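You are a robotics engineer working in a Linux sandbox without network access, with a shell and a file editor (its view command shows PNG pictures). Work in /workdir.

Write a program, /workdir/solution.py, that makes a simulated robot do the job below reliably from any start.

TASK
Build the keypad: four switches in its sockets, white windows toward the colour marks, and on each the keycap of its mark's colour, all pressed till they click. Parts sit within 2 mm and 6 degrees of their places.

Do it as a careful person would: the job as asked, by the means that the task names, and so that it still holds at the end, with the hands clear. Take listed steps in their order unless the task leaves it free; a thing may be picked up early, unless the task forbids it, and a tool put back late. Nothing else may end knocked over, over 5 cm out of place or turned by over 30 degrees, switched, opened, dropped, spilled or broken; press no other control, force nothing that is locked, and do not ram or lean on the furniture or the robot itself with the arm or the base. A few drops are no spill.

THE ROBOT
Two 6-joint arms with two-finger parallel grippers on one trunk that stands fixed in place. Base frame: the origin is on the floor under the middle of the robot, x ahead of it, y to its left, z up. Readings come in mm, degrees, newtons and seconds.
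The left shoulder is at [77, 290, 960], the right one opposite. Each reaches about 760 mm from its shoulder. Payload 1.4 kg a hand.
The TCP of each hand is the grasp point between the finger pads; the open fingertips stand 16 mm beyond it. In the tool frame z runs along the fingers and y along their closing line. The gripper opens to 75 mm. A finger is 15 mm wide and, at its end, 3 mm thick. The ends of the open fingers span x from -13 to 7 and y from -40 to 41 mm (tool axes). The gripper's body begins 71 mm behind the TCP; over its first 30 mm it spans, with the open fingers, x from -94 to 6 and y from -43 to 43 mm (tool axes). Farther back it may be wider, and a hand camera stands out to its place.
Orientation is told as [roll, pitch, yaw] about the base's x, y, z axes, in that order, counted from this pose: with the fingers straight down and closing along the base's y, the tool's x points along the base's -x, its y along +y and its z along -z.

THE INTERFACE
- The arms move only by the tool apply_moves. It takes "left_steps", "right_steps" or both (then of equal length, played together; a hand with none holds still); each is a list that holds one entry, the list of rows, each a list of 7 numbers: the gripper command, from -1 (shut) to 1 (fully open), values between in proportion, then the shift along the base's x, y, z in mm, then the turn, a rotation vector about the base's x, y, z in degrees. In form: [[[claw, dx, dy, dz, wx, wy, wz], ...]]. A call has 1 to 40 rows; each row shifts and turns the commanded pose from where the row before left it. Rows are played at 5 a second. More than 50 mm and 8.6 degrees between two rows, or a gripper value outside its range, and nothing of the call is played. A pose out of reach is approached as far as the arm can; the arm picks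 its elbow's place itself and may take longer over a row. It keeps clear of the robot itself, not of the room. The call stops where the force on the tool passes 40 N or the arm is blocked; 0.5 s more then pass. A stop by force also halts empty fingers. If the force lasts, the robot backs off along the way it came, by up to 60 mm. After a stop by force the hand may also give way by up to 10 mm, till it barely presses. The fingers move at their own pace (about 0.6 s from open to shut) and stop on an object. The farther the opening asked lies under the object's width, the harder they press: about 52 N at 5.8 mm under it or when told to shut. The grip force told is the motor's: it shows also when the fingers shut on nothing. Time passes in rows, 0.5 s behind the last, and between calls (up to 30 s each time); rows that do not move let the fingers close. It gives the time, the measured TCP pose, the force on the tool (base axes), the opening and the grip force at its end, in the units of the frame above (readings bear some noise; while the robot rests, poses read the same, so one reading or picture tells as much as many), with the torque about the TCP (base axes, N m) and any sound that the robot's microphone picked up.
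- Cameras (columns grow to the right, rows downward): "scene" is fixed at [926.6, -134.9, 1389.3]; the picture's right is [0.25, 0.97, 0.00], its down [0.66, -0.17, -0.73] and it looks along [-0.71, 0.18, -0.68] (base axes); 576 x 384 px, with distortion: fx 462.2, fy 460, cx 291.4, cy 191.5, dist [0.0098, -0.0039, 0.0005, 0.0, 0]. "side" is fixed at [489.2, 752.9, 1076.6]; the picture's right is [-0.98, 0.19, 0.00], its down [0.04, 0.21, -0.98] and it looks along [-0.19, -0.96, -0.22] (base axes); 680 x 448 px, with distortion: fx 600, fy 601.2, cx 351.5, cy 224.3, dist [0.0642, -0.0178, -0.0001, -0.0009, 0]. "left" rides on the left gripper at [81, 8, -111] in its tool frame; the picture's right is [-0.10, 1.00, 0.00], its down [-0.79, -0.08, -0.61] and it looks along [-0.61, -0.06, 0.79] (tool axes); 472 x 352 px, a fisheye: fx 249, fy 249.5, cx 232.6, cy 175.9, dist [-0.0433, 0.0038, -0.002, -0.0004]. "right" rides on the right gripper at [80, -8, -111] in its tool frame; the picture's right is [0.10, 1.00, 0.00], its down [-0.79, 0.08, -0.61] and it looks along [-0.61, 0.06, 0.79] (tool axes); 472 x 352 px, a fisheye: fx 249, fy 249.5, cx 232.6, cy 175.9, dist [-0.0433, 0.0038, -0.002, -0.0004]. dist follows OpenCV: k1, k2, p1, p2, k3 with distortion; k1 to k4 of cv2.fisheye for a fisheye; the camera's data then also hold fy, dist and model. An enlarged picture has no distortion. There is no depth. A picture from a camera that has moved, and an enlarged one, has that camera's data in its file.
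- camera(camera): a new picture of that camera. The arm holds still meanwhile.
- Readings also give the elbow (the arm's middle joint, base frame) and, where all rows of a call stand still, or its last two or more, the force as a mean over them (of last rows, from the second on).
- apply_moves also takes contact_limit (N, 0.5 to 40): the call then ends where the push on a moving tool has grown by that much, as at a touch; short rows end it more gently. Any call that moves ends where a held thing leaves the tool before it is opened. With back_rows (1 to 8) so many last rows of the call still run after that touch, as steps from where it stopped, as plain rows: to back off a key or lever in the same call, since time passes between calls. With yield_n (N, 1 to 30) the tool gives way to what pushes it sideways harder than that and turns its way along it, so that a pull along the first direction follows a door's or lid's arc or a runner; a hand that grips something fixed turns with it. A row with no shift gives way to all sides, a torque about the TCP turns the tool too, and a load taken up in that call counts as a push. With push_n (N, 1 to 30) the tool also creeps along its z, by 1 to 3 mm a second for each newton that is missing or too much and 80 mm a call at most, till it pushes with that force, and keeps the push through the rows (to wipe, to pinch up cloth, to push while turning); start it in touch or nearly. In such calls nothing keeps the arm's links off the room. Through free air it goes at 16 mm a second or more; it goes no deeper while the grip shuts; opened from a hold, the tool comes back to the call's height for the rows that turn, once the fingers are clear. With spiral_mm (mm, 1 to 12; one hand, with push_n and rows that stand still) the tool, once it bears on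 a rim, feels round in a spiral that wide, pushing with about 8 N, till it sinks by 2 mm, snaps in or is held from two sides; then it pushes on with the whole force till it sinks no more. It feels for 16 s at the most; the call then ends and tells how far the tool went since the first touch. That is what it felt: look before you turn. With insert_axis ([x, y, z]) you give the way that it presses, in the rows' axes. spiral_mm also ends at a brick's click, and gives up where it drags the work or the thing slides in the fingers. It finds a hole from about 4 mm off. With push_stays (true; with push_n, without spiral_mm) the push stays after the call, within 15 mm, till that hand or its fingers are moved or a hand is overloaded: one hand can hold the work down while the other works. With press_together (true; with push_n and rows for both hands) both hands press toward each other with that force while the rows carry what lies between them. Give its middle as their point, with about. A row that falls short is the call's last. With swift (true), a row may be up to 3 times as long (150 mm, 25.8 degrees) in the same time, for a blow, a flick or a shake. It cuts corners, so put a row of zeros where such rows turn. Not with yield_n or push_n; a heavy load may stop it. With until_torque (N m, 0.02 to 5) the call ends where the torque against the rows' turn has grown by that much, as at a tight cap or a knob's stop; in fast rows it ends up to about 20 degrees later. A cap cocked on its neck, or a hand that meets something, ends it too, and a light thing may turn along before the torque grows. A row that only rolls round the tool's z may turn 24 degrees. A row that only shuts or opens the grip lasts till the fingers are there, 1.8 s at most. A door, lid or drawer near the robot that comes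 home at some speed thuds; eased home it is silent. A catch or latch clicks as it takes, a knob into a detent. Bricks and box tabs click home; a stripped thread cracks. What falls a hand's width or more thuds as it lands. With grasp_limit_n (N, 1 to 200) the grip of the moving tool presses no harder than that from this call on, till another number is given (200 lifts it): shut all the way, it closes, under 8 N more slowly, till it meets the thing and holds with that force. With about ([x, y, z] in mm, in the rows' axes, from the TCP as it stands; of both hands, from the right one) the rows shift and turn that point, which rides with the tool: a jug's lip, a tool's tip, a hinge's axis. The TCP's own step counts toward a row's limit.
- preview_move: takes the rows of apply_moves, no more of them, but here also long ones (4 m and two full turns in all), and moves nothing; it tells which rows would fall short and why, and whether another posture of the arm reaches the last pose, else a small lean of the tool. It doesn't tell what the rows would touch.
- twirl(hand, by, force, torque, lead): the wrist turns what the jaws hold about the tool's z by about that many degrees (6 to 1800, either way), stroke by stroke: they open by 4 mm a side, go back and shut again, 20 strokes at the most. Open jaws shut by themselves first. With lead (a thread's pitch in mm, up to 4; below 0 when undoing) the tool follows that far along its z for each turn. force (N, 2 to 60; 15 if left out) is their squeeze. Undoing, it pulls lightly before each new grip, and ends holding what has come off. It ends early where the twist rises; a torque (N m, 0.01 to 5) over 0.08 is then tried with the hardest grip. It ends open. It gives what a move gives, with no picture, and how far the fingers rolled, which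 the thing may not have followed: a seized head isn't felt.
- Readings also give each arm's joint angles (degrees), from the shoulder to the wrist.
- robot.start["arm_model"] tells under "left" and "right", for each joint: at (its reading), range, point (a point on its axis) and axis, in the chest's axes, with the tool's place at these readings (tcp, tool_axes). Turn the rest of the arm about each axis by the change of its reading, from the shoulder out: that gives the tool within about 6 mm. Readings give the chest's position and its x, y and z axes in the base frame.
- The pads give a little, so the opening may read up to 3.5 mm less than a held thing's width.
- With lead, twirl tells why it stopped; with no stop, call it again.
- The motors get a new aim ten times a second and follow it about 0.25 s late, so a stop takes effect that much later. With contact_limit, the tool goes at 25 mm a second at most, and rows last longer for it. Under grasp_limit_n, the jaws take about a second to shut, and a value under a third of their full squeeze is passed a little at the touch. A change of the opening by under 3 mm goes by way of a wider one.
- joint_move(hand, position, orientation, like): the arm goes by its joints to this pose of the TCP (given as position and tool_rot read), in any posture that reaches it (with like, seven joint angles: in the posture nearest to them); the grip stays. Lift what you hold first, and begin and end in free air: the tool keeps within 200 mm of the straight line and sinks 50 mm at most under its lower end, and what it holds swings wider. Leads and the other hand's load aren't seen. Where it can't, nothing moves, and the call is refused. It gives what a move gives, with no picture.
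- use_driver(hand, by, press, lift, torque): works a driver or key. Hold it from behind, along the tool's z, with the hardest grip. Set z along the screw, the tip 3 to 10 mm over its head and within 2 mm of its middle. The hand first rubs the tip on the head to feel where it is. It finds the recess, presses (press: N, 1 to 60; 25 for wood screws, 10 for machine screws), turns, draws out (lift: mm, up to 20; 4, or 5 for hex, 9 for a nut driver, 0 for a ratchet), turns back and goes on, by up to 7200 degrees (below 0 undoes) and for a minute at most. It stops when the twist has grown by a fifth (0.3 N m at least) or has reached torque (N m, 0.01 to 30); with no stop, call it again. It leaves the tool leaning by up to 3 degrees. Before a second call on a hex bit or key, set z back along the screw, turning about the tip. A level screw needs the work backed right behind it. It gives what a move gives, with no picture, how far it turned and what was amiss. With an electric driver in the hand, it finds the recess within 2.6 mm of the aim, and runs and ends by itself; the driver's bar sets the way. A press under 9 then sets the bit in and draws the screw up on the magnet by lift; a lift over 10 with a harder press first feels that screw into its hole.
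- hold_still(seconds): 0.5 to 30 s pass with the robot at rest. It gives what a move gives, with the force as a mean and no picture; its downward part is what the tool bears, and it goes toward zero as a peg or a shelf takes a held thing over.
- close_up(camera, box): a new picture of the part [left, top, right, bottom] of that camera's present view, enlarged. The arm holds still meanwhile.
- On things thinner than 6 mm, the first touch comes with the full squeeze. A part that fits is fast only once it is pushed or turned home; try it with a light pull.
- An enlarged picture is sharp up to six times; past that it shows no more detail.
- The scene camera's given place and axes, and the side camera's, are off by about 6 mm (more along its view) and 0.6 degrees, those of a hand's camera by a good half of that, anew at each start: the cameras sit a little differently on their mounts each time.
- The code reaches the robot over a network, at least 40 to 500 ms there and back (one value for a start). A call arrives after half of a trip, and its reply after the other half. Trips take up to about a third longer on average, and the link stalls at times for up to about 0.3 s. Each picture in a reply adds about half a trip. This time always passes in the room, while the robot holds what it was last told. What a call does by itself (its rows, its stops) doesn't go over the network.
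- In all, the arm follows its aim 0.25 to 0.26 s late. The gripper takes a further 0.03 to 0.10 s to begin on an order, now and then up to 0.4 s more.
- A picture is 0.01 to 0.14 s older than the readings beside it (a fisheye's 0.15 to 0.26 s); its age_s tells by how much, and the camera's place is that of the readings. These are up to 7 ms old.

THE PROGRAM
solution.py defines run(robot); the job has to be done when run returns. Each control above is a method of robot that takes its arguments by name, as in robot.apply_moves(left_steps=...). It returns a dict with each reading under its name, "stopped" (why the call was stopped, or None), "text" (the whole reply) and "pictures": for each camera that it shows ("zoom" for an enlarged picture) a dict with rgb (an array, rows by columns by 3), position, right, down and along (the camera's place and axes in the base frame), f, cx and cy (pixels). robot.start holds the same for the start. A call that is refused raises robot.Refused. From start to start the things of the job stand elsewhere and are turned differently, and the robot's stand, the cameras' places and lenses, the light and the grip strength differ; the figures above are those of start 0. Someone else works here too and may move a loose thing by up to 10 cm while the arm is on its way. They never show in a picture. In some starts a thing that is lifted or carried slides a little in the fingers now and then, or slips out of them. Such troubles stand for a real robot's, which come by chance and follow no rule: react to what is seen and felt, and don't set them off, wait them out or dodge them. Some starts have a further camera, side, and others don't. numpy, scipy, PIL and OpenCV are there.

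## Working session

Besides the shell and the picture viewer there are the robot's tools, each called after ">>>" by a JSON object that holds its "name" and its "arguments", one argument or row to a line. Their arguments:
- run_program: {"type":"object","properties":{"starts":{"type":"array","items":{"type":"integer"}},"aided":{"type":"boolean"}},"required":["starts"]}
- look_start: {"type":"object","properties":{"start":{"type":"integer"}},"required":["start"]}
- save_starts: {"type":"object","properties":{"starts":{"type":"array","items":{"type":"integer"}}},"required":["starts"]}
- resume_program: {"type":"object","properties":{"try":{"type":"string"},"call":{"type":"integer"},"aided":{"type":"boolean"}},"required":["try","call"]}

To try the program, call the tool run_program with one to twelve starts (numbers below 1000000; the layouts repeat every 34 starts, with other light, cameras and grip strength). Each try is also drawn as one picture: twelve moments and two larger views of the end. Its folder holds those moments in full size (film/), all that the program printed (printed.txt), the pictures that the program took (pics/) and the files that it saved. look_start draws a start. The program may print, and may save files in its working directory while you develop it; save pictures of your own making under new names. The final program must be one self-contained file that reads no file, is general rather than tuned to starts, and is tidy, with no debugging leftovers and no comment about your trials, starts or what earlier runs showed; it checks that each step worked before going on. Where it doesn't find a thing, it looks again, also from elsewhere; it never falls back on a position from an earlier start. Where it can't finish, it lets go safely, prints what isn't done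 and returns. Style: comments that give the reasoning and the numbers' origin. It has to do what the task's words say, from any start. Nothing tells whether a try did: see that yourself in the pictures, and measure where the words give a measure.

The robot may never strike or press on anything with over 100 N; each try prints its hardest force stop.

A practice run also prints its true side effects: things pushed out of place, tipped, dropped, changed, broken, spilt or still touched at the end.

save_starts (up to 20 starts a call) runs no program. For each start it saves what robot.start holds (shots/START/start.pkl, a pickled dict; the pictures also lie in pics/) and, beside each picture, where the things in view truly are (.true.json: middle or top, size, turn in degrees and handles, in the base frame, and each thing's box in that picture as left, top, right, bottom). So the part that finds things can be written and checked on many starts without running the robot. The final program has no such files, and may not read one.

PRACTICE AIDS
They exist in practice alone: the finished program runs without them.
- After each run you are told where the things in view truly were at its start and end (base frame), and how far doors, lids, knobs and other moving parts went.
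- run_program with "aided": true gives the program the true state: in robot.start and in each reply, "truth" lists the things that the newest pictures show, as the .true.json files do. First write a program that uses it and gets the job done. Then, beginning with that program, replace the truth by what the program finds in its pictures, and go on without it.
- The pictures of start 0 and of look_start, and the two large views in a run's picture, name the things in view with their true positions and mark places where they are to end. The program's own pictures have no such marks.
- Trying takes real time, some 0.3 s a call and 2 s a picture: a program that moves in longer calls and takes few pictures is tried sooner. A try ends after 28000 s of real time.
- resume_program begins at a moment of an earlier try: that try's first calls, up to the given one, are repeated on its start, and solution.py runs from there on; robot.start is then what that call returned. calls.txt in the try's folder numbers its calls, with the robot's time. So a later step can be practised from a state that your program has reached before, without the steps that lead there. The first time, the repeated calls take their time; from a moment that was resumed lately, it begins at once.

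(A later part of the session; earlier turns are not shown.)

```bash
cd /workdir; cat src/7_job.py
```

```text
# -------------------------------------------------------------------------------------- job

def box_round(point, half, height=0):
    return point + np.array(list(product((-half, half), (-half, half), (-height, height))))


class Job:
    # Middles of wide views, each about 340 mm across, that together cover the arms' reach.
    VIEWS = ((430, 150), (280, 170), (590, 170), (430, -90), (280, -90), (590, -90))
    MORE_VIEWS = ((500, 320), (350, 330), (360, 40), (520, 20), (660, 40), (500, -220), (330, -220))
    SETBACKS = 14  # with no part seated between them: past that, trying on is unlikely to help

    def __init__(self, robot):
        self.troubles = (Setback, robot.Refused)
        self.calibration = Calibration()
        self.sounds = set()
        self.left, self.right = self.arms = [Arm(robot, name, self.calibration, self.sounds) for name in ("left", "right")]
        self.bench = Bench(self.calibration)
        self.out = list(self.arms)  # the arms that are not parked
        self.case_lost, self.checked = True, False
        self.lost_at = None    # where a part was last seen that has gone missing
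        self.vain_searches = 0
        self.step = None       # the step under way
        self.hold = None       # its part's pose in the hand's frame, while it is held
        self.standing = False  # whether that part has been let go in its place, but is not yet known to be home

    def use(self, arm):
        for other in self.out:
            if other is not arm:
                other.park()
        self.out = [arm]
        return arm

    def wanted(self):
        """The kinds of part still to be seated, each with its socket's place along the row."""
        done = [(part.kind, part.pose[0, 3]) for part in self.bench.seated]
        pairs = [(SWITCH, x) for x in KEY_X] + [(CAPS[hue], x) for hue, x in zip(self.bench.marks or HUES, KEY_X)]
        return [pair for pair in pairs if pair not in done]

    # ---- finding things

    def wide_views(self, first=None):
        """Wide pictures of the table, each with its arm; later rounds look from other sides."""
        self.bench.fresh[:] = False
        for swing, middles in ((0, self.VIEWS), (45, self.MORE_VIEWS + self.VIEWS), (-45, self.VIEWS)):
            for x, y in ([] if first is None else [first]) + list(middles):
                target = np.array([x, y, self.calibration.table])
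                arm = self.left if y > 30 else self.right
                pose = arm.viewpoint(target, 300, swing)
                if pose is not None:
                    self.use(arm).travel(pose)
                    arm.set_opening(75)
                    yield arm, arm.look(box_round(target, 150))

    def see_case(self, arm, reach, seat=None):
        """Measure the case afresh, where it lies within reach of its known place; a reach of 0 follows it closely."""
        bench, solids = self.bench, self.bench.keypad()
        if seat is None:
            frame = apply(bench.case, ring(44 + reach / 2, 20 + reach / 2, 0))
        else:  # the key with its neighbours' marks, and what is above it
            frame = np.vstack([np.clip(ring(28, 20, 0, x=seat[0, 3], y=2), -44, 44), [seat[0, 3], SOCKET_Y, 22]])
            frame = np.vstack([apply(bench.case, frame), apply(arm.pose, ring(10, 10, 6))])
        picture = arm.look(frame)
        others = [pair for part in bench.loose if bench.on_case(place(part.pose)) for pair in placed(part.kind.solids, part.pose)]
        if self.hold is not None:
            others += placed(self.step.part.kind.solids, arm.pose @ self.hold)
        if reach:
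            start = picture.slide(solids[1:], [bench.case], reach, others)[0][1]
            seen = picture.fit(solids, bench.case, [10, 10, 10, 3, 3, 8], others, start, reaches=(16, 12, 8, 6, 4, 3, 2, 2))
        else:
            seen = picture.fit(solids, bench.case, [2, 2, 1, 0.4, 0.4, 1], others, reaches=(16, 10, 6, 4, 3, 2, 2))
            if seen.share < 0.65:
                return self.see_case(arm, 10, seat)
        self.case_lost = seen.share < 0.6
        if self.case_lost:
            raise Setback("the case is not where it was")
        bench.case = seen.pose
        return picture, seen

    def calibrate(self, arm, seen):
        """Learn from a view of the case. That shifts the hand's believed pose, and the case's with it."""
        relative = inv(arm.pose) @ seen.pose
        self.calibration.learn(arm, seen)
        self.bench.case = arm.pose @ relative

    def find_case(self):
        bench = self.bench
        for arm, picture in self.wide_views(None if bench.marks is None else place(bench.case)[:2]):
            guess = bench.spot_case(picture)
            if guess is None:
                continue
            patches = np.array([apply(guess, ring(3, 2, 0, x=x, y=MARK_Y)) for x in KEY_X])
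            features = colour_features(picture.sample(picture.project(patches)).mean(1))
            marks = [min(HUES, key=lambda hue: mismatch(feature, hue)) for feature in features]
            if len(set(marks)) < 4 or marks != (bench.marks or marks):
                continue
            bench.case, bench.case_solids = guess, case_shape(marks)
            try:
                seen = self.see_case(arm, 8)[1]
            except Setback:
                continue
            self.calibration.loosen_case(100)
            self.calibrate(arm, seen)
            bench.marks = marks
            bench.footholds += list(apply(bench.case, ring(45, 20, 0))[:, :2])
            return
        raise Setback("the case is nowhere to be seen")

    def prepare(self, arm):
        """Get to know an arm: where its camera sits, and how it errs in several postures over the case."""
        for swing in (0, 50, -50):
            pose = arm.viewpoint(place(self.bench.case), 190, swing)
            if pose is not None:
                self.use(arm).travel(pose)
                arm.set_opening(50)
                if arm.mount_share < 0.9:
                    arm.find_fingertips()
                picture, seen = self.see_case(arm, 25)
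                arm.tint = picture.tint
                self.calibrate(arm, seen)
        if not arm.mount_share:
            raise Setback(f"the {arm.name} camera does not make out its fingertips")

    def examine(self, kind, pose):
        """Go and look closely at something that may be a part. Returns its pose, or None."""
        for arm in sorted(self.arms, key=lambda arm: norm(place(pose) - arm.joints.foot)):
            view = arm.viewpoint(place(pose), 190)
            if view is not None:
                self.use(arm).travel(view)
                arm.set_opening(75)
                pose, merit = self.bench.identify(arm.look(box_round(place(pose), 30, 6)), kind, place(pose)[:2], 20)
                return pose if merit > LIKELY else None
        return None

    def survey(self):
        """Look over the table till all parts that are still wanted have been found."""
        bench = self.bench
        kinds = [kind for kind, _ in self.wanted()]

        def missing():
            return [kind for kind in dict.fromkeys(kinds) if kinds.count(kind) > sum(part.kind is kind for part in bench.loose)]

        def new(kind, spot):
            return kind in missing() and all(norm(place(part.pose)[:2] - spot) > 12 for part in bench.loose)

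        def add(kind, pose):
            if new(kind, place(pose)[:2]):
                bench.loose.append(Part(kind, pose))
                bench.footholds.append(place(pose)[:2])

        if not missing() or self.vain_searches > 2:
            return
        doubtful = []
        for count, (arm, picture) in enumerate(self.wide_views(self.lost_at), 1):
            for kind in missing():
                for spot in bench.spot_parts(picture, kind):
                    if new(kind, spot) and norm(spot - place(picture.pose)[:2]) < 350:
                        close = arm.look(box_round(np.r_[spot, self.calibration.table + 8], 22))
                        pose, merit = bench.identify(close, kind, spot, 8)
                        if merit > SURE:
                            add(kind, pose)
                        elif merit > LIKELY:
                            doubtful.append((merit, kind, pose))
            bench.chart(picture)
            # What is doubtful waits till other views have had their chance to settle it.
            doubtful.sort(key=lambda entry: entry[0])
            while doubtful and count >= 3:
                _, kind, pose = doubtful.pop()
                spot = place(pose)[:2]
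                if new(kind, spot) and all(norm(decoy - spot) > 15 for decoy in bench.decoys):
                    pose = self.examine(kind, pose)
                    if pose is None:
                        bench.decoys.append(spot)
                    else:
                        add(kind, pose)
            if not missing():
                return
        bench.decoys.clear()
        self.vain_searches += 1
        print("Not found:", ", ".join(kind.name for kind in missing()))

    def see_part(self, arm, part, reach, turned=False):
        """Measure a loose part afresh. If it is not there, it is struck from the list."""
        bench, kind = self.bench, part.kind
        picture = arm.look(box_round(place(part.pose), 10 + reach, 6))
        others = bench.scene(part)
        lean = 0.6 if tilt(part.pose) < 5 else 3
        expected = part.pose if lean > 1 else shift(*place(part.pose)) @ turn(z=heading(part.pose))
        # Where a lying switch has its window often can't be seen, and does not matter till it is upright.
        guesses = [expected @ turn(z=side) for side in (kind.sides if turned and tilt(expected) < 50 else (0,))]
        starts = [picture.slide(kind.solids, guesses, reach, others)[0][1]] + [expected] * (not turned)
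        seen = max((picture.fit(kind.solids, shift(*place(expected) - place(start)) @ start,
                                [reach, reach, 1 + reach / 5, lean, lean, 4], others, start) for start in starts),
                   key=lambda fit: fit.share)
        # Between the fingers it is in shadow, but can't have gone far; from higher up more is asked.
        if seen.share > (0.45 if reach < 5 else 0.7):
            part.pose = seen.pose
            return
        pose, merit = bench.identify(picture, kind, place(part.pose)[:2], reach, part)
        if merit > LIKELY or seen.share > 0.6:
            part.pose = pose if merit > LIKELY else seen.pose
            return
        bench.loose.remove(part)
        self.lost_at = place(part.pose)[:2]
        bench.decoys.append(self.lost_at)
        raise Setback(f"the {kind.name} is not where it was")

    def see_held(self, picture, others=(), fresh=False):
        """Measure the held part's pose in the hand, and tell whether it was made out."""
        arm, solids = self.step.arm, self.step.part.kind.solids
        expected = arm.pose @ self.hold

        def shifted(guess, slack):
            return picture.fit(solids, guess, [2, 2, 0.5] + [slack] * 3, others, axes=picture.pose)

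        # The fingers hide too much of it to tell its distance well, so that is kept unless it has slid.
        seen = picture.fit(solids, expected, [0.7, 0.7, 0.15, 1, 1, 1], others, axes=picture.pose)
        if fresh or seen.share < 0.6 or norm(place(seen.pose) - place(expected)) > 0.8:
            fits = [shifted(seen.pose, 1.5), shifted(picture.slide(solids, [expected], 6, others)[0][1], 1.5)]
            seen = max(fits + [seen] * (not fresh), key=lambda fit: fit.share)
        if seen.share < 0.55:
            swings = [arm.pose @ turn(y=angle) @ self.hold for angle in (-8, 8, -16, 16, -25, 25, -35, 35)]
            turned = max((shifted(guess, 4) for _, guess in picture.slide(solids, swings, 6, others)[:4]), key=lambda fit: fit.share)
            seen = turned if turned.share > seen.share + 0.1 else seen
        if seen.share > 0.45:
            self.hold = inv(arm.pose) @ seen.pose
        return seen.share > 0.45

    # ---- handling parts

    def close_in(self, arm, kind, locate):
        """Bring the open fingers down round a part and shut them. locate() measures afresh where the hand is to be."""
        arm.stroke(shift(z=14) @ locate())
        miss = gap(arm.pose, locate(4))
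        for _ in range(4):
            arm.stroke(nudge(arm.pose, miss * [0.6, 0.6, 1, 0.6, 0.6, 0.6]))
            miss = gap(arm.pose, locate(3))
            if norm(miss[:2]) < 1.8 and abs(miss[2]) < 1.2:
                break
            arm.rise(12)
            miss[2] = 0.6 * miss[2] - 12
        else:
            raise Setback(f"the fingers do not get round the {kind.name}")
        arm.set_opening(0)
        if not arm.holds(kind):
            raise Setback(f"the fingers shut to {arm.opening:.1f} mm on the {kind.name}")

    def pick(self):
        arm, part, kind, grasp = self.use(self.step.arm), self.step.part, self.step.part.kind, self.step.grasp

        def locate(reach=14):
            before = part.pose
            self.see_part(arm, part, reach, turned=reach > 5)
            change = gap(before, part.pose)
            if norm(change[:2]) > 15 or norm(change[3:]) > 12:
                raise Setback(f"the {kind.name} lies otherwise than it did")
            return part.pose @ grasp

        arm.travel(shift(z=HOVER) @ part.pose @ grasp)
        arm.set_opening(kind.width + SLACK)
        self.close_in(arm, kind, locate)
        # The pads have squared the part and brought it midway between them.
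        hold = inv(arm.pose) @ part.pose
        hold[1, 3] = 0
        closing = hold[:3, abs(hold[1, :3]).argmax()]
        self.hold = nudge(hold, np.r_[0, 0, 0, np.degrees(np.cross(closing, [0, np.sign(closing[1]), 0]))])
        self.bench.loose.remove(part)
        self.sounds.clear()
        arm.rise(HOVER, rest=2)
        self.see_held(arm.look(box_round(place(arm.pose @ self.hold), 13, 6)), self.bench.scene(), fresh=True)

    def let_go(self, pose):
        """Leave the held part where it stands, at this pose, and lift the fingers clear of it."""
        arm, part = self.step.arm, self.step.part
        arm.set_opening(part.kind.width + SLACK - 3)
        part.pose, self.hold = pose, None
        self.bench.loose.append(part)
        arm.rise(HOVER, rest=2)

    def put_down(self, target):
        arm, part = self.step.arm, self.step.part
        arm.travel(shift(z=HOVER) @ target @ inv(self.hold))
        picture = arm.look(np.vstack([box_round(place(target), 28), box_round(place(arm.pose), 10)]))
        self.see_held(picture)
        picture.fingers += placed(part.kind.solids, arm.pose @ self.hold)
        bare, visible = self.bench.chart(picture)
        near = norm(self.bench.grid - place(target)[:2], axis=-1) < 16
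        if (near & visible & ~bare).sum() > 0.25 * near.sum():
            self.bench.bare[near], self.bench.clutter[near] = False, True
            raise Setback(f"something lies where the {part.kind.name} was to be put down")
        arm.stroke(shift(z=6) @ target @ inv(self.hold))
        # The table has taken the part when the hand no longer follows its aim; friction alone makes 2 mm of lag.
        lags = [place(arm.pose)[2]]
        while lags[-1] < min(lags) + 3 and len(lags) < 12:
            arm.rise(-2)
            lags.append(place(arm.pose)[2] + 2 * len(lags))
        arm.rise(2)  # a switch stands on little, and tips if it is let go under load
        self.let_go(shift(*place(arm.pose @ self.hold)[:2] - place(target)[:2]) @ target)
        self.see_part(arm, part, 14)

    def insert(self):
        """Lower the held part into its place and let go of it there."""
        arm, kind, seat, bench = self.step.arm, self.step.part.kind, self.step.seat, self.bench
        rim = kind.rim - kind.seat

        def measure(reach, hemmed_in=False):
            picture, seen = self.see_case(arm, reach, seat)
            if not self.see_held(picture, placed(bench.keypad(), bench.case)) and not hemmed_in:
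                raise Setback(f"the {kind.name} is not made out between the fingers")
            miss = gap(arm.pose @ self.hold, bench.case @ seat)
            if reach:
                self.calibrate(arm, seen)
            return miss

        def check_hold():
            # Fingertips that reach over 4 mm below a switch's flange meet the case before it has entered.
            hand = seat @ inv(self.hold)
            if (arm.lowest(hand) < -4 or not PITCHES[0] - 4 < pitch_of(hand) < PITCHES[1] + 4
                    or arm.joints.margin(np.array([bench.case, shift(z=HOVER) @ bench.case]) @ hand).min() < -1):
                raise Setback(f"the {kind.name} has shifted in the fingers too far to be seated")

        def lower(miss, height, gain):
            check_hold()
            step = miss * [gain, gain, 1, 0.7, 0.7, 0.7] + [0, 0, height, 0, 0, 0]
            arm.stroke(nudge(arm.pose @ self.hold, step) @ inv(self.hold))

        check_hold()
        arm.travel(bench.case @ shift(z=26) @ seat @ inv(self.hold))
        miss = measure(12)
        for _ in range(3):  # a large error is put right while still well above
            lower(miss, 17, 1)
            miss = measure(0)
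            if norm(miss[:2]) < 2 and norm(miss[3:]) < 2:
                break
            arm.rise(9)
            miss[2] -= 9
        # Each stroke's miss is part chance, so only a share of it is made up in the next. The last
        # look is from 9.5 mm, just clear of the case for a switch's post and of its neighbours for a cap.
        lower(miss, 9.5, 0.6)
        miss = measure(0, hemmed_in=True)
        along = arm.pose[:3, 0] * [1, 1, 0]  # the camera judges distance least well, so later tries probe along it
        for probe in (0, 0, 0, 1, -1.5, 2, -2):
            lower(miss * [0.5, 0.5, 1, 1, 1, 1] + np.r_[probe * along, 0, 0, 0], -1, 1)
            if "snap" in self.sounds:
                break
            miss = measure(0, hemmed_in=True)
            entered = -miss[2] < rim - 1.3 and norm(miss[:2]) < 2.5
            grounded = arm.lowest(inv(bench.case) @ arm.pose) < 1.2 and norm(miss[:2]) < 1  # it will drop in
            if entered or grounded:
                break
            arm.rise(11 - miss[2])
            miss[2] -= 10
        else:
            raise Setback(f"the {kind.name} does not go in")
        arm.rise(2)  # let go under load, a cap is flicked round on its stem
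        self.standing = True
        self.let_go(bench.case @ seat)

    def over_key(self, hands, costs=0):
        """Of these hand poses, given in the case's frame, go over the one that is easiest for either arm."""
        poses = self.bench.case @ hands
        costs = np.array([costs + effort(arm, poses, self.bench) + 3 * (arm not in self.out)
                          + np.array([norm(gap(arm.pose, pose)[3:]) for pose in poses]) / 60 for arm in self.arms])
        if not np.isfinite(costs.min()):
            raise Setback("neither arm reaches the key")
        arm, hand = np.unravel_index(costs.argmin(), costs.shape)
        self.use(self.arms[arm]).travel(shift(z=HOVER - 8) @ poses[hand])
        return self.arms[arm], hands[hand]

    def straighten(self, kind, seat):
        """Turn a cap straight on its stem, by shutting the fingers on it square with the case."""
        grasps = seat @ grasps_for(Part(kind, seat))
        arm, hand = self.over_key(grasps[abs(grasps[:, 1, 1]) > 0.9])

        def locate(reach=10):
            self.see_case(arm, reach if reach > 5 else 0, seat)
            return self.bench.case @ hand

        arm.set_opening(kind.width + SLACK)
        self.close_in(arm, kind, locate)
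        arm.set_opening(kind.width + SLACK - 3)
        arm.rise(HOVER)
        self.sounds.add("pop")  # heard or not, that may have loosened it or a neighbour

    def inspect(self, part, seat, latched):
        """Bring a hand over a part in its seat, and see that it stands there and is straight.

        Returns the arm, the pose in which it can press the part, and how high that stands.
        """
        bench, kind = self.bench, part.kind
        hands = np.array([shift(*place(seat)) @ turn(z=yaw) @ fingertip(pitch, kind.points[:, 2].max(), 1)
                          for yaw in range(0, 360, 15) for pitch in range(0, PITCHES[1], 5)])
        for last in (False, False, True):
            # The wrist is so soft that the hand pushes along the line from it to the fingertips. That is
            # plumb at 12 degrees of pitch; at 40 the case or the fingers slide away.
            arm, hand = self.over_key(hands, ((pitch_of(hands) - 12) / 10) ** 2)
            arm.set_opening(45)
            picture, _ = self.see_case(arm, 10, seat)
            home, others = bench.case @ seat, bench.scene(part)
            seen = picture.fit(kind.solids, shift(z=0.5) @ home, [0.7, 0.7, 2, 2, 2, 3], others, reaches=(12, 8, 6, 4, 3, 2, 2))
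            error = gap(home, seen.pose)
            if seen.share > 0.55:
                there = norm(error[:2]) < 2 and norm(error[3:5]) < 7 and error[2] < kind.rim - kind.seat - 0.8
            else:  # a latched part must not be pulled at for a poor picture: the keypad would come up with it
                there = latched and picture.slide(kind.solids, [home], 1, others)[0][0] > 0
            if not there:
                (bench.seated if part in bench.seated else bench.loose).remove(part)
                bench.loose.append(Part(kind, seen.pose))
                self.standing = False
                self.see_part(arm, bench.loose[-1], 14)
                raise Setback(f"the {kind.name} is not in its place")
            if kind is SWITCH or seen.share < 0.55 or abs(error[5]) < 3.5 or last:  # the task allows 6 degrees
                return arm, hand, error[2]
            self.straighten(kind, seat)

    def push(self, arm, hand, newtons, till_click):
        """Press down with the shut fingertips, and come up again."""
        arm.set_opening(0)
        arm.stroke(self.bench.case @ shift(z=4) @ hand)
        start, idle, sunk, step = place(arm.pose), arm.force[2], 0, 3
        while (arm.force[2] - idle < newtons and sunk < 8 + 1.3 * newtons and not (till_click and "snap" in self.sounds)
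               and norm((place(arm.pose) - start)[:2]) < 3.5):  # fingers that skate would slip off the part
            before = arm.force[2]
            arm.rise(-step, stride=3)
            sunk += step
            if arm.force[2] - before > 6:  # a stiff posture: keep short of the 40 N at which the arm stops
                step = 1
        arm.rise(sunk + HOVER - 12)
        self.calibration.loosen_case(1)

    def press(self):
        """Press the part that has been let go in its place till it clicks."""
        part, seat = self.step.part, self.step.seat
        arm, hand, height = self.inspect(part, seat, "snap" in self.sounds)
        for newtons in (22, 28, 32):  # a latch takes under 10 N, the joints' friction up to 15 N more
            if "snap" not in self.sounds:
                self.push(arm, hand, newtons, till_click=True)
            if "snap" not in self.sounds:
                arm, hand, height = self.inspect(part, seat, False)
        self.standing = False
        # Unlatched, a part stands 1.3 mm high; so one that a firm press has left flush is home, heard or not.
        if "snap" not in self.sounds and height > 0.6:
            raise Setback(f"the {part.kind.name} does not latch")
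        self.bench.loose.remove(part)
        self.bench.seated.append(Part(part.kind, seat))

    def clear_hands(self):
        """After a setback: put down what is held, but never lift a part that has latched."""
        if self.hold is None:
            for arm in self.out:
                if 2 < arm.opening and arm.claw < -0.9:
                    arm.set_opening(arm.opening + SLACK)
            return
        arm, part = self.step.arm, self.step.part
        arm.set_opening(0)
        if not arm.holds(part.kind):
            self.hold, self.lost_at = None, place(arm.pose)[:2]
        elif "snap" in self.sounds and self.step.seat is not None:
            self.standing = True
            self.let_go(self.bench.case @ self.step.seat)
        else:
            self.put_down(resting_place(self.step, self.hold, self.bench))

    # ---- the whole job

    def next_step(self):
        """The easiest step for any part whose turn it is: all switches come before the caps."""
        wanted = self.wanted()
        wanted = [pair for pair in wanted if pair[0] is SWITCH] or wanted
        steps = [plan(part, [x for kind, x in wanted if kind is part.kind], self.arms, self.bench)
                 for part in self.bench.loose if any(kind is part.kind for kind, _ in wanted)]
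        steps = [step for step in steps if step]
        if not steps:
            self.bench.loose.clear()  # so that they are looked for anew
            raise Setback("no part that is wanted lies within reach")
        return min(steps, key=lambda step: step.cost)

    def check(self):
        """Seating a cap can twist its neighbour off the latch, and that one stays down.

        So each key is looked at and pressed once more, till a round passes in which no latch is heard.
        """
        caps = sorted((part for part in self.bench.seated if part.kind is not SWITCH), key=lambda cap: cap.pose[0, 3])
        for _ in range(4):
            self.sounds.clear()
            for cap in caps:
                arm, hand, _ = self.inspect(cap, cap.pose, True)
                self.push(arm, hand, 25, till_click=False)
            if not self.sounds:
                self.checked = True
                return

    def build(self):
        if self.case_lost:
            self.find_case()
        for arm in sorted(self.arms, key=lambda arm: arm not in self.out):
            if not arm.mount_share:
                self.prepare(arm)
        if self.standing:
            self.press()
        while self.wanted():
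            self.survey()
            self.step = self.next_step()
            try:
                self.pick()
                if self.step.seat is None:
                    self.put_down(self.step.target)
                else:
                    self.insert()
                    self.press()
            except Setback:
                self.step.arm.mishaps.append(self.step.arm.pose)
                raise
        self.check()

    def attempt(self, *actions):
        try:
            for action in actions:
                action()
            return True
        except self.troubles as trouble:
            print("Setback:", trouble)
            return False

    def work(self):
        setbacks, best = 0, 0
        while setbacks < self.SETBACKS and not self.attempt(self.clear_hands, self.build):
            setbacks = 1 + setbacks * (len(self.bench.seated) <= best)
            best = max(best, len(self.bench.seated))
        any(self.attempt(self.clear_hands) for _ in range(4))
        for arm in self.out:
            self.attempt(arm.park)
        if self.wanted():
            print("Not seated:", ", ".join(kind.name for kind, _ in self.wanted()))
        elif not self.checked:
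            print("All parts are in place, but not all keycaps are known to be latched and straight.")
        else:
            print("All four switches and keycaps are home.")


def run(robot):
    Job(robot).work()
```

```bash
cd /workdir; cat src/1_pose.py src/2_shapes.py src/3_picture.py
```

```text
"""Build the keypad: four switches into the sockets, then the four keycaps onto them.

The arms' readings are off by millimetres and degrees, more than a socket allows. So every
grasp and every insertion is steered by the camera on the hand: models of the fingers, the
part and the case are fitted to the edges in enlarged pictures, and the hand moves by the
difference. Units are millimetres, degrees and newtons; a pose is a 4 x 4 matrix.
"""
from dataclasses import dataclass
from itertools import product

import cv2
import numpy as np
from numpy.linalg import inv, norm
from scipy.ndimage import gaussian_filter1d
from scipy.spatial import ConvexHull
from scipy.spatial.transform import Rotation


class Setback(Exception):
    """A step did not work; the message says what was seen or felt."""


# ------------------------------------------------------------------------------------ poses

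def shift(x=0.0, y=0.0, z=0.0):
    pose = np.eye(4)
    pose[:3, 3] = x, y, z
    return pose


def turn(x=0.0, y=0.0, z=0.0):
    """The pose that turns by a rotation vector."""
    pose = np.eye(4)
    pose[:3, :3] = cv2.Rodrigues(np.radians([x, y, z]))[0]
    return pose


def place(pose):
    return pose[..., :3, 3]


def apply(pose, points):
    """Carry rows of points through a pose, or through a whole stack of poses."""
    return np.asarray(points, float) @ pose[..., :3, :3].swapaxes(-1, -2) + pose[..., None, :3, 3]


def nudge(pose, step):
    """Shift a pose by step[:3] and turn it about its own origin by step[3:], in outer axes."""
    moved = turn(*step[3:]) @ pose
    moved[:3, 3] = place(pose) + step[:3]
    return moved


def gap(start, end):
    """The step with which nudge() takes one pose to the other."""
    rotation = Rotation.from_matrix(end[:3, :3] @ start[:3, :3].T)
    return np.r_[place(end) - place(start), np.degrees(rotation.as_rotvec())]


def heading(pose):
    return np.degrees(np.arctan2(pose[1, 0], pose[0, 0]))


def tilt(pose):
    return np.degrees(np.arccos(np.clip(pose[..., 2, 2], -1, 1)))


# ----------------------------------------------------------------------------------- shapes
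# Switches, caps and sockets are of the common MX kind. Sizes that this does not settle, and
# those of the fingers, were measured in enlarged pictures.

class Solid:
    """A convex piece of one colour."""

    def __init__(self, colour, *corners):
        self.colour = colour
        self.points = np.vstack(corners).astype(float)
        self.planes = np.unique(ConvexHull(self.points).equations.round(5), axis=0)


def ring(half_x, half_y, z, radius=0.0, x=0.0, y=0.0):
    """Points round a level rectangle with rounded corners."""
    angles = np.radians(np.add.outer([0, 90, 180, 270], [0, 30, 60, 90] if radius else [45]).ravel())
    corners = np.repeat([[1, 1], [-1, 1], [-1, -1], [1, -1]], len(angles) // 4, axis=0)
    flat = corners * [half_x - radius, half_y - radius] + radius * np.c_[np.cos(angles), np.sin(angles)]
    return np.c_[flat + [x, y], np.full(len(angles), z)]


def patch(colour, half_x, half_y, radius, x, y):
    return Solid(colour, ring(half_x, half_y, 0, radius, x, y), ring(half_x, half_y, 0.01, radius, x, y))


def placed(solids, pose):
    return [(solid, pose) for solid in solids]


HUES = ("yellow", "blue", "red", "green")

# The case's origin is the middle of its top; x runs along the row, y toward the marks.
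CASE_HEIGHT = 18.0
KEY_X = (np.arange(4) - 1.5) * 19.05
SOCKET_Y, MARK_Y = -6.68, 13.77


def case_shape(marks):
    solids = [Solid("case", ring(49.6, 23.6, 0, 4), ring(50, 24, -0.4, 4), ring(50, 24, -17, 4))]
    for x, colour in zip(KEY_X, marks):
        solids += [patch("socket", 7.04, 7.04, 0, x, SOCKET_Y), patch(colour, 7.04, 5.52, 2, x, MARK_Y)]
    return solids


# A switch's origin is under its flange, which ends on the case's top; its window faces +y.
SWITCH_SHAPE = [
    Solid("housing", ring(5.85, 5.85, -5, 0.5), ring(6.85, 6.85, -4, 0.8), ring(6.85, 6.85, 0, 0.8)),
    Solid("housing", ring(7.78, 7.78, 0, 0.8), ring(7.78, 7.78, 1.1, 0.8)),
    Solid("housing", ring(7.09, 7.09, 1, 1), ring(7.02, 7.02, 4.46, 1), ring(6.24, 6.24, 6.6, 1)),
    Solid("housing", ring(1.2, 1.2, -8.2, 1.2), ring(1.95, 1.95, -7.3, 1.95), ring(1.95, 1.95, -5, 1.95)),
    Solid("window", ring(4.1, 1.78, 6.68, y=5.4), ring(4.1, 0.1, 2.69, y=7.08)),
    Solid("stem", ring(3.55, 2.63, 6.6), ring(3.55, 2.63, 6.92)),
    Solid("stem", ring(2.05, 0.6, 6.92), ring(2.05, 0.6, 10.33)),
    Solid("stem", ring(0.6, 2.05, 6.92), ring(0.6, 2.05, 10.33)),
]


def cap_shape(colour):
    """A cap's origin is the middle of its lower rim."""
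    return [Solid(colour, ring(9, 9, 0, 1), ring(8.87, 8.87, 4.33, 1.25), ring(8.05, 8.05, 8.85, 1.5))]


# The hand's own frame has its origin between the fingertips and z up along the fingers, which
# close along y. The camera stands out toward -x, the fingers widen toward +x.
TOOL_IN_HAND = shift(z=16) @ turn(y=180)


def finger_shape(opening):
    """The lower 32 mm of both fingers, and above them a rough bound of what else they hide."""
    sections = [(0, -4.6, 5, 2.44, 0.3), (0.4, -5.6, 6.2, 3.09, 1), (1.6, -6, 7.8, 3.34, 1.24), (32, -6, 36, 8.74, 1.24)]
    blade = [(x, y, z) for z, front, back, thick, r in sections
             for x, y in ((back, 1.2), (back, thick), (front, 1.2), (front, thick - r),
                          (front + 0.3 * r, thick - 0.3 * r), (front + r, thick))]
    pad = [(x, y, z) for y in (0, 1.3) for x, z in ((-5.1, 0.4), (6, 0.4), (32.5, 32), (-5.1, 32))]
    root = [(x, y, z) for z, back, thick in ((28, 34, 9.4), (76, 94, 34)) for x in (-7, back) for y in (-1, thick)]
    return [Solid(colour, (np.array(points) + [0, opening / 2, 0]) * [1, side, 1])
            for side in (1, -1) for colour, points in (("finger", blade), ("finger", pad), ("hidden", root))]


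@dataclass(eq=False)
class Kind:
    """A sort of part. Heights are those of its origin, or counted from it."""
    name: str
    colours: tuple  # by which it is spotted
    solids: list
    width: float    # between the fingers
    tips: float     # how low the fingertips reach on it when it is upright
    waist: float    # the height at which the fingers are centred on it: a switch's flange, a cap's top
    middle: float   # where they take it when it is not
    seat: float     # height over the case's top when home
    rim: float      # the same when it has missed and stands on top
    rests: tuple    # tilts at which it can lie on the table
    releases: tuple  # tilts at which it may be let go on the way to righting it
    sides: tuple    # headings at which it looks different

    def __post_init__(self):
        self.points = np.vstack([solid.points for solid in self.solids])

    def resting(self, x, y, z, rotation):
        """Its pose when it lies at (x, y), turned so, on a surface at height z."""
        return shift(x, y, z - apply(rotation, self.points)[:, 2].min()) @ rotation


SWITCH = Kind("switch", ("housing", "stem"), SWITCH_SHAPE, width=15.6, tips=-0.4, waist=1.1, middle=0.5, seat=0, rim=5,
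              rests=(0, 35, 78, 103, 142, 180), releases=(0, 35, 78, 103), sides=(0, 90, 180, 270))
CAPS = {hue: Kind(hue + " keycap", (hue,), cap_shape(hue), width=18, tips=1.6, waist=8.85, middle=5, seat=6.5, rim=10.3,
                  rests=(0, 93, 180), releases=(0, 40, 105), sides=(0,)) for hue in HUES}


@dataclass(eq=False)
class Part:
    kind: Kind
    pose: np.ndarray


# --------------------------------------------------------------------------------- pictures
# Colours are given as multiples of the table's RGB in the same picture, which takes out the
# exposure and the colour cast.
COLOURS = {
    "table": (1, 1, 1), "case": (0.82, 0.95, 1), "socket": (0.15, 0.28, 0.19), "housing": (0.2, 0.2, 0.21),
    "window": (1.07, 1.27, 1.33), "stem": (0.78, 0.41, 0.12), "finger": (0.34, 0.38, 0.4),
    "yellow": (1.13, 1.08, 0.23), "blue": (0.26, 0.56, 1.08), "red": (0.91, 0.31, 0.29), "green": (0.27, 0.82, 0.47),
}
STRONG = HUES + ("stem",)
TABLE_TINT = np.array([0.22, -0.15])  # log(R/G) and log(B/G) of the pink top, as a first guess


def colour_features(rgb):
    """Brightness and two tints, each in units of its spread over a shaded surface."""
    logs = np.log(np.asarray(rgb, np.float32) + 0.08)
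    red, green, blue = np.moveaxis(logs, -1, 0)
    return np.stack([logs.mean(-1) / 0.35, (red - green) / 0.17, (blue - green) / 0.2], -1)


def mismatch(features, colour):
    """0 for that very colour, over 1 for another. A strong colour is known in the hand's shadow too."""
    shades = ((1, 0), (0.5, 0.7), (0.25, 1.5)) if colour in STRONG else ((1, 0),)
    return np.log1p(np.min([((features - colour_features(np.multiply(light, COLOURS[colour]))) ** 2).sum(-1) + odds
                            for light, odds in shades], axis=0) / 3)


def grain(features):
    """The run of the edges in a picture: cosine and sine of twice their angle, fading where they are faint."""
    dx, dy = (cv2.Sobel(features, -1, *order) / 8 for order in ((1, 0), (0, 1)))
    xx, yy, xy = ((a * b).sum(-1, keepdims=True) for a, b in ((dx, dx), (dy, dy), (dx, dy)))
    return np.dstack([xx - yy, 2 * xy]) / (xx + yy + 0.1)


def edge_filter(inside, outside):
    """RGB weights that step by 1 across the edge between two colours, how plain that edge is, and
    the strong inside colour's brightness if the step is to be taken relative to that (else 0)."""
    a, b = np.array(COLOURS[inside]), np.array(COLOURS[outside])
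    by_hue = inside in STRONG and outside not in STRONG
    weights = a - b
    if by_hue or (inside, outside) == ("case", "table"):
        weights = a - b * (a @ b) / (b @ b)  # blind to shadows on the ground beside the thing
    strength = weights @ (a - b)
    return np.r_[weights / strength, min(1, 2 * np.sqrt(strength)), by_hue * a.mean()]


@dataclass
class Fit:
    pose: np.ndarray
    share: float        # of the visible outline, the part that lies on an edge of the picture
    spread: np.ndarray  # covariance of the pose, as a step for nudge()


class Picture:
    """An enlarged picture, which has no distortion, taken from a known pose."""

    def __init__(self, data, pose, fingers, tint):
        self.pose, self.fingers = pose, fingers
        self.to_camera = inv(pose)
        self.focal, self.centre = data["f"], np.array([data["cx"], data["cy"]])
        rgb = cv2.GaussianBlur(data["rgb"].astype(np.float32), (0, 0), 0.7)
        self.size = np.array(rgb.shape[1::-1])
        samples = cv2.blur(rgb, (6, 6))[::6, ::6].reshape(-1, 3) + 1
        samples = samples[samples[:, 1] > 0.4 * np.percentile(samples[:, 1], 90)]
        tints = np.log(samples[:, [0, 2]] / samples[:, [1]])
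        for _ in range(3):  # the grey case lies 0.15 from the table's tint, so half of that parts them
            distance = norm(tints - tint, axis=1)
            on_table = distance <= max(0.08, np.percentile(distance, 2))
            tint = np.median(tints[on_table], axis=0)
        self.tint = tint
        self.image = rgb / (np.median(samples[on_table, 1]) * np.exp([tint[0], 0, tint[1]])).astype(np.float32)

    def project(self, points):
        local = apply(self.to_camera, points)
        return local[..., :2] / np.maximum(local[..., 2:], 1) * self.focal + self.centre

    def shows(self, pixels, border=6):
        return ((pixels > border) & (pixels < self.size - 1 - border)).all(-1)

    def sample(self, pixels):
        return cv2.remap(self.image, pixels.astype(np.float32), None, cv2.INTER_LINEAR, borderMode=cv2.BORDER_REPLICATE)

    def cast(self, scene, pixels):
        """For each pixel, the index of the nearest (solid, pose) of the scene there, or -1."""
        rays = np.c_[(pixels - self.centre) / self.focal, np.ones(len(pixels))]
        nearest, which = np.full(len(rays), np.inf), np.full(len(rays), -1)
        for index, (solid, pose) in enumerate(scene):
            corners = self.project(apply(pose, solid.points))
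            near = np.flatnonzero(((pixels >= corners.min(0)) & (pixels <= corners.max(0))).all(1))
            if len(near):
                local = self.to_camera @ pose
                normals = solid.planes[:, :3] @ local[:3, :3].T
                slope = rays[near] @ normals.T
                depth = (normals @ place(local) - solid.planes[:, 3]) / np.where(slope == 0, 1e-9, slope)
                enter, leave = np.where(slope < 0, depth, 0).max(1), np.where(slope >= 0, depth, np.inf).min(1)
                hit = (enter < leave) & (enter < nearest[near])
                nearest[near[hit]], which[near[hit]] = enter[hit], index
        return which

    def labels(self, scene, pixels):
        """The colour that the scene should show at each pixel."""
        names = np.array([solid.colour for solid, _ in scene] + ["table"])
        return names[self.cast(scene, pixels.reshape(-1, 2))].reshape(pixels.shape[:-1])

    def outline(self, solids, pose, others):
        """Points 3 px apart where a solid should meet another colour, their normals, and the filters."""
        scene = placed(solids, pose) + self.fingers + list(others)
        points, normals, owners = [], [], []
        for index, solid in enumerate(solids):
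            corners = apply(pose, solid.points)
            pixels = self.project(corners)
            first = cv2.convexHull(pixels.astype(np.float32), returnPoints=False)[:, 0]
            second = np.roll(first, -1)
            sides = pixels[second] - pixels[first]
            lengths = norm(sides, axis=1) + 1e-9
            ends = np.r_[0, np.cumsum(lengths)]
            along = np.arange(1.5, min(ends[-1], 4000), 3)
            side = np.searchsorted(ends, along) - 1
            part = ((along - ends[side]) / lengths[side])[:, None]
            on_side = corners[first[side]] * (1 - part) + corners[second[side]] * part
            # Blur rounds sharp corners off, so the 2 px next to them are left out.
            sharp = (np.roll(sides, 1, 0) * sides).sum(1) < 0.6 * lengths * np.roll(lengths, 1)
            keep = ~(sharp[side] & (along - ends[side] < 2) | np.roll(sharp, -1)[side] & (ends[side + 1] - along < 2))
            if solid.colour == "socket":  # the far rim has the pale inner wall under it and shows no clean edge
                outward = np.cross(corners[second[side]] - corners[first[side]], pose[:3, 2])
                outward *= np.sign((outward * (on_side - corners.mean(0))).sum(1, keepdims=True))
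                sight = place(self.pose) - on_side
                keep &= (outward * sight).sum(1) > -0.03 * norm(outward, axis=1) * sight[:, 2]
            points.append(on_side[keep])
            normals.append((sides[side, ::-1] * [1, -1] / lengths[side, None])[keep])
            owners.append(np.full(keep.sum(), index))
        points, normals, owners = map(np.concatenate, (points, normals, owners))
        pixels = self.project(points)
        probes = pixels + normals * np.array([-0.3, -2.5, 0.7, 3])[:, None, None]
        hits = self.cast(scene, probes.reshape(-1, 2)).reshape(4, -1)
        inside, deep, outside, far = np.array([solid.colour for solid, _ in scene] + ["table"])[hits]
        clean = ((hits[0] == owners) & (deep == inside) & (outside != inside) & (far == outside)
                 & (inside != "hidden") & (outside != "hidden") & self.shows(pixels))
        pairs = list(zip(inside[clean], outside[clean]))
        filters = {pair: edge_filter(*pair) for pair in set(pairs)}
        return points[clean], normals[clean], np.array([filters[pair] for pair in pairs])

    def edges(self, pixels, normals, filters, reach):
        """How far along each normal the picture's edge lies, and a weight from 0 to 1."""
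        offsets = np.arange(-reach - 3, reach + 3.01, 0.5)
        lines = pixels[:, None] + normals[:, None] * offsets[:, None]
        sideways = (normals[:, ::-1] * [1, -1])[:, None]
        profiles = sum(self.sample(lines + k * sideways) for k in (-1, 0, 1)) / 3
        levels, usual = (profiles * filters[:, None, :3]).sum(-1), filters[:, 4:]
        # The crease between a lit face and a shaded one steps in level too, but not in purity.
        purity = levels * np.where(usual > 0, (usual + 0.05) / (profiles.mean(-1) + 0.05), 1)
        level, purity, rgb, features = (-2 * gaussian_filter1d(values, 1.6, axis=1, order=1)[:, 5:-5]
                                        for values in (levels, purity, profiles, colour_features(profiles)))
        # Glare can give a face any colour, so an edge of any kind counts too. A full step of the right kind gives 0.28.
        plain = np.maximum(purity, 0) + 0.12 * np.tanh(norm(features, axis=-1) / 0.35) ** 2 * np.where(purity < -0.04, 0.6, 1)
        offsets, rows = offsets[5:-5], np.arange(len(pixels))
        best = (plain * np.exp(-0.5 * (offsets / reach) ** 2))[:, 1:-1].argmax(1) + 1
        steps = np.where(purity[rows, best, None] > 0.06, level, norm(rgb, axis=-1))
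        for _ in range(3):  # climb to the steepest place, from which the measures above stray a little
            climb = (steps[rows, best + 1] > steps[rows, best]) * 1 - (steps[rows, best - 1] > steps[rows, best])
            best = np.clip(best + climb, 1, len(offsets) - 2)
        before, peak, after = (steps[rows, best + k] for k in (-1, 0, 1))
        between = np.clip(0.5 * (before - after) / np.minimum(before - 2 * peak + after, -1e-6), -1, 1)
        weights = np.clip(plain[rows, best] / 0.2, 0, 1) ** 2 * (peak >= np.maximum(before, after))
        return offsets[best] + 0.5 * between, weights

    def fit(self, solids, expected, slack, others=(), start=None, axes=None, reaches=(8, 6, 4, 3, 2, 2)):
        """Lay the solids' outline on the picture's edges.

        slack is how far the pose may plausibly lie from the expected one: three shifts and
        three turns, along the axes of the pose `axes` or else the base's.
        """
        frame = np.kron(np.eye(2), np.eye(3) if axes is None else axes[:3, :3])
        stiffness = frame @ np.diag(1 / np.square(slack)) @ frame.T
        pose = expected if start is None else start
        for reach in reaches:
            points, normals, filters = self.outline(solids, pose, others)
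            if len(points) < 20:
                return Fit(pose, 0, inv(stiffness))
            offsets, weights = self.edges(self.project(points), normals, filters, reach)
            local = apply(self.to_camera, points)
            per_mm = np.c_[normals, -(normals * local[:, :2]).sum(1) / local[:, 2]] * self.focal / local[:, 2:]
            per_mm = per_mm @ self.to_camera[:3, :3]
            slopes = np.c_[per_mm, np.radians(np.cross(points - place(pose), per_mm))]
            step, strain = np.zeros(6), stiffness @ gap(expected, pose)
            for _ in range(5):  # least squares that ever less heed the points which disagree
                misses = offsets - slopes @ step
                heed = weights * filters[:, 3] / (1 + (4 * misses / reach) ** 2) / (reach / 2) ** 2
                information = slopes.T * heed @ slopes + stiffness
                step = np.linalg.solve(information, slopes.T @ (heed * offsets) - strain)
            pose = nudge(pose, step)
        on_edge = (abs(offsets - slopes @ step) < 1.2) & (weights > 0.08)
        return Fit(pose, np.average(on_edge, weights=filters[:, 3]), inv(information))

    def slide(self, solids, poses, reach, others=()):
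        """Slide each pose across the view, by up to reach, to where its colours suit the picture best.

        Returns (score, pose) pairs, the best first. The score is what a pixel of the thing gains
        on average over being taken for background: about 1 for the thing, under 0 for bare table.
        """
        per_mm = self.focal / apply(self.to_camera, [place(poses[0])])[0, 2]
        cell = int(np.clip(per_mm / 2, 2, 5))  # pixels are pooled to about half a millimetre
        columns, rows = self.size // cell

        def grid(low, high):
            return (np.stack(np.meshgrid(*map(np.arange, low, high)), -1) + 0.5) * cell - 0.5

        pooled = cv2.resize(self.image[:rows * cell, :columns * cell], (columns, rows), interpolation=cv2.INTER_AREA)
        features = colour_features(pooled)
        behind = self.labels(self.fingers + list(others), grid((0, 0), (columns, rows)))
        free = ~np.isin(behind, ("finger", "hidden"))
        background = np.minimum(mismatch(features, "table"), 1.2)
        for colour in set(np.unique(behind[free])) - {"table"}:
            background = np.where(behind == colour, np.minimum(background, mismatch(features, colour)), background)
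        colours = sorted({solid.colour for solid in solids} - {"hidden"})
        gains = [(background - mismatch(features, colour)) * free for colour in colours]
        clear = cv2.erode(free.astype(np.uint8), np.ones((5, 5)))
        # A part has about a third as many cells along its edges as within them; both are to count alike.
        gains += [3 * cv2.GaussianBlur(layer * clear, (0, 0), 0.7) for layer in np.moveaxis(grain(features), -1, 0)]
        cells = int(reach * per_mm / cell)
        border = cells + 60
        gains = [np.pad(gain, border).astype(np.float32) for gain in gains]
        palette = colour_features([COLOURS.get(solid.colour, COLOURS["finger"]) for solid in solids] + [COLOURS["table"]])
        names = np.array([solid.colour for solid in solids] + ["table"])
        found, area = [], 1
        for pose in poses:
            pixels = self.project(apply(pose, np.vstack([solid.points for solid in solids]))) // cell
            low, high = np.clip([pixels.min(0) - 2, pixels.max(0) + 2], -60, [columns + 59, rows + 59]).astype(int)
            centres = grid(low, high + 1)
            which = self.cast(placed(solids, pose), centres.reshape(-1, 2)).reshape(centres.shape[:2])
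            layers = [names[which] == colour for colour in colours] + list(np.moveaxis(grain(palette[which]), -1, 0))
            (left, top), (right, bottom) = low + border - cells, high + border + cells + 1
            scores = sum(cv2.matchTemplate(gain[top:bottom, left:right], layer.astype(np.float32), cv2.TM_CCORR)
                         for gain, layer in zip(gains, layers))
            _, score, _, corner = cv2.minMaxLoc(scores)
            across = self.pose[:3, :2] @ (np.array(corner) - cells) * cell / per_mm
            found.append((score, shift(*across) @ pose))
            area += np.sum(layers[:-2]) / len(poses)
        return sorted([(score / area, pose) for score, pose in found], key=lambda pair: -pair[0])
```

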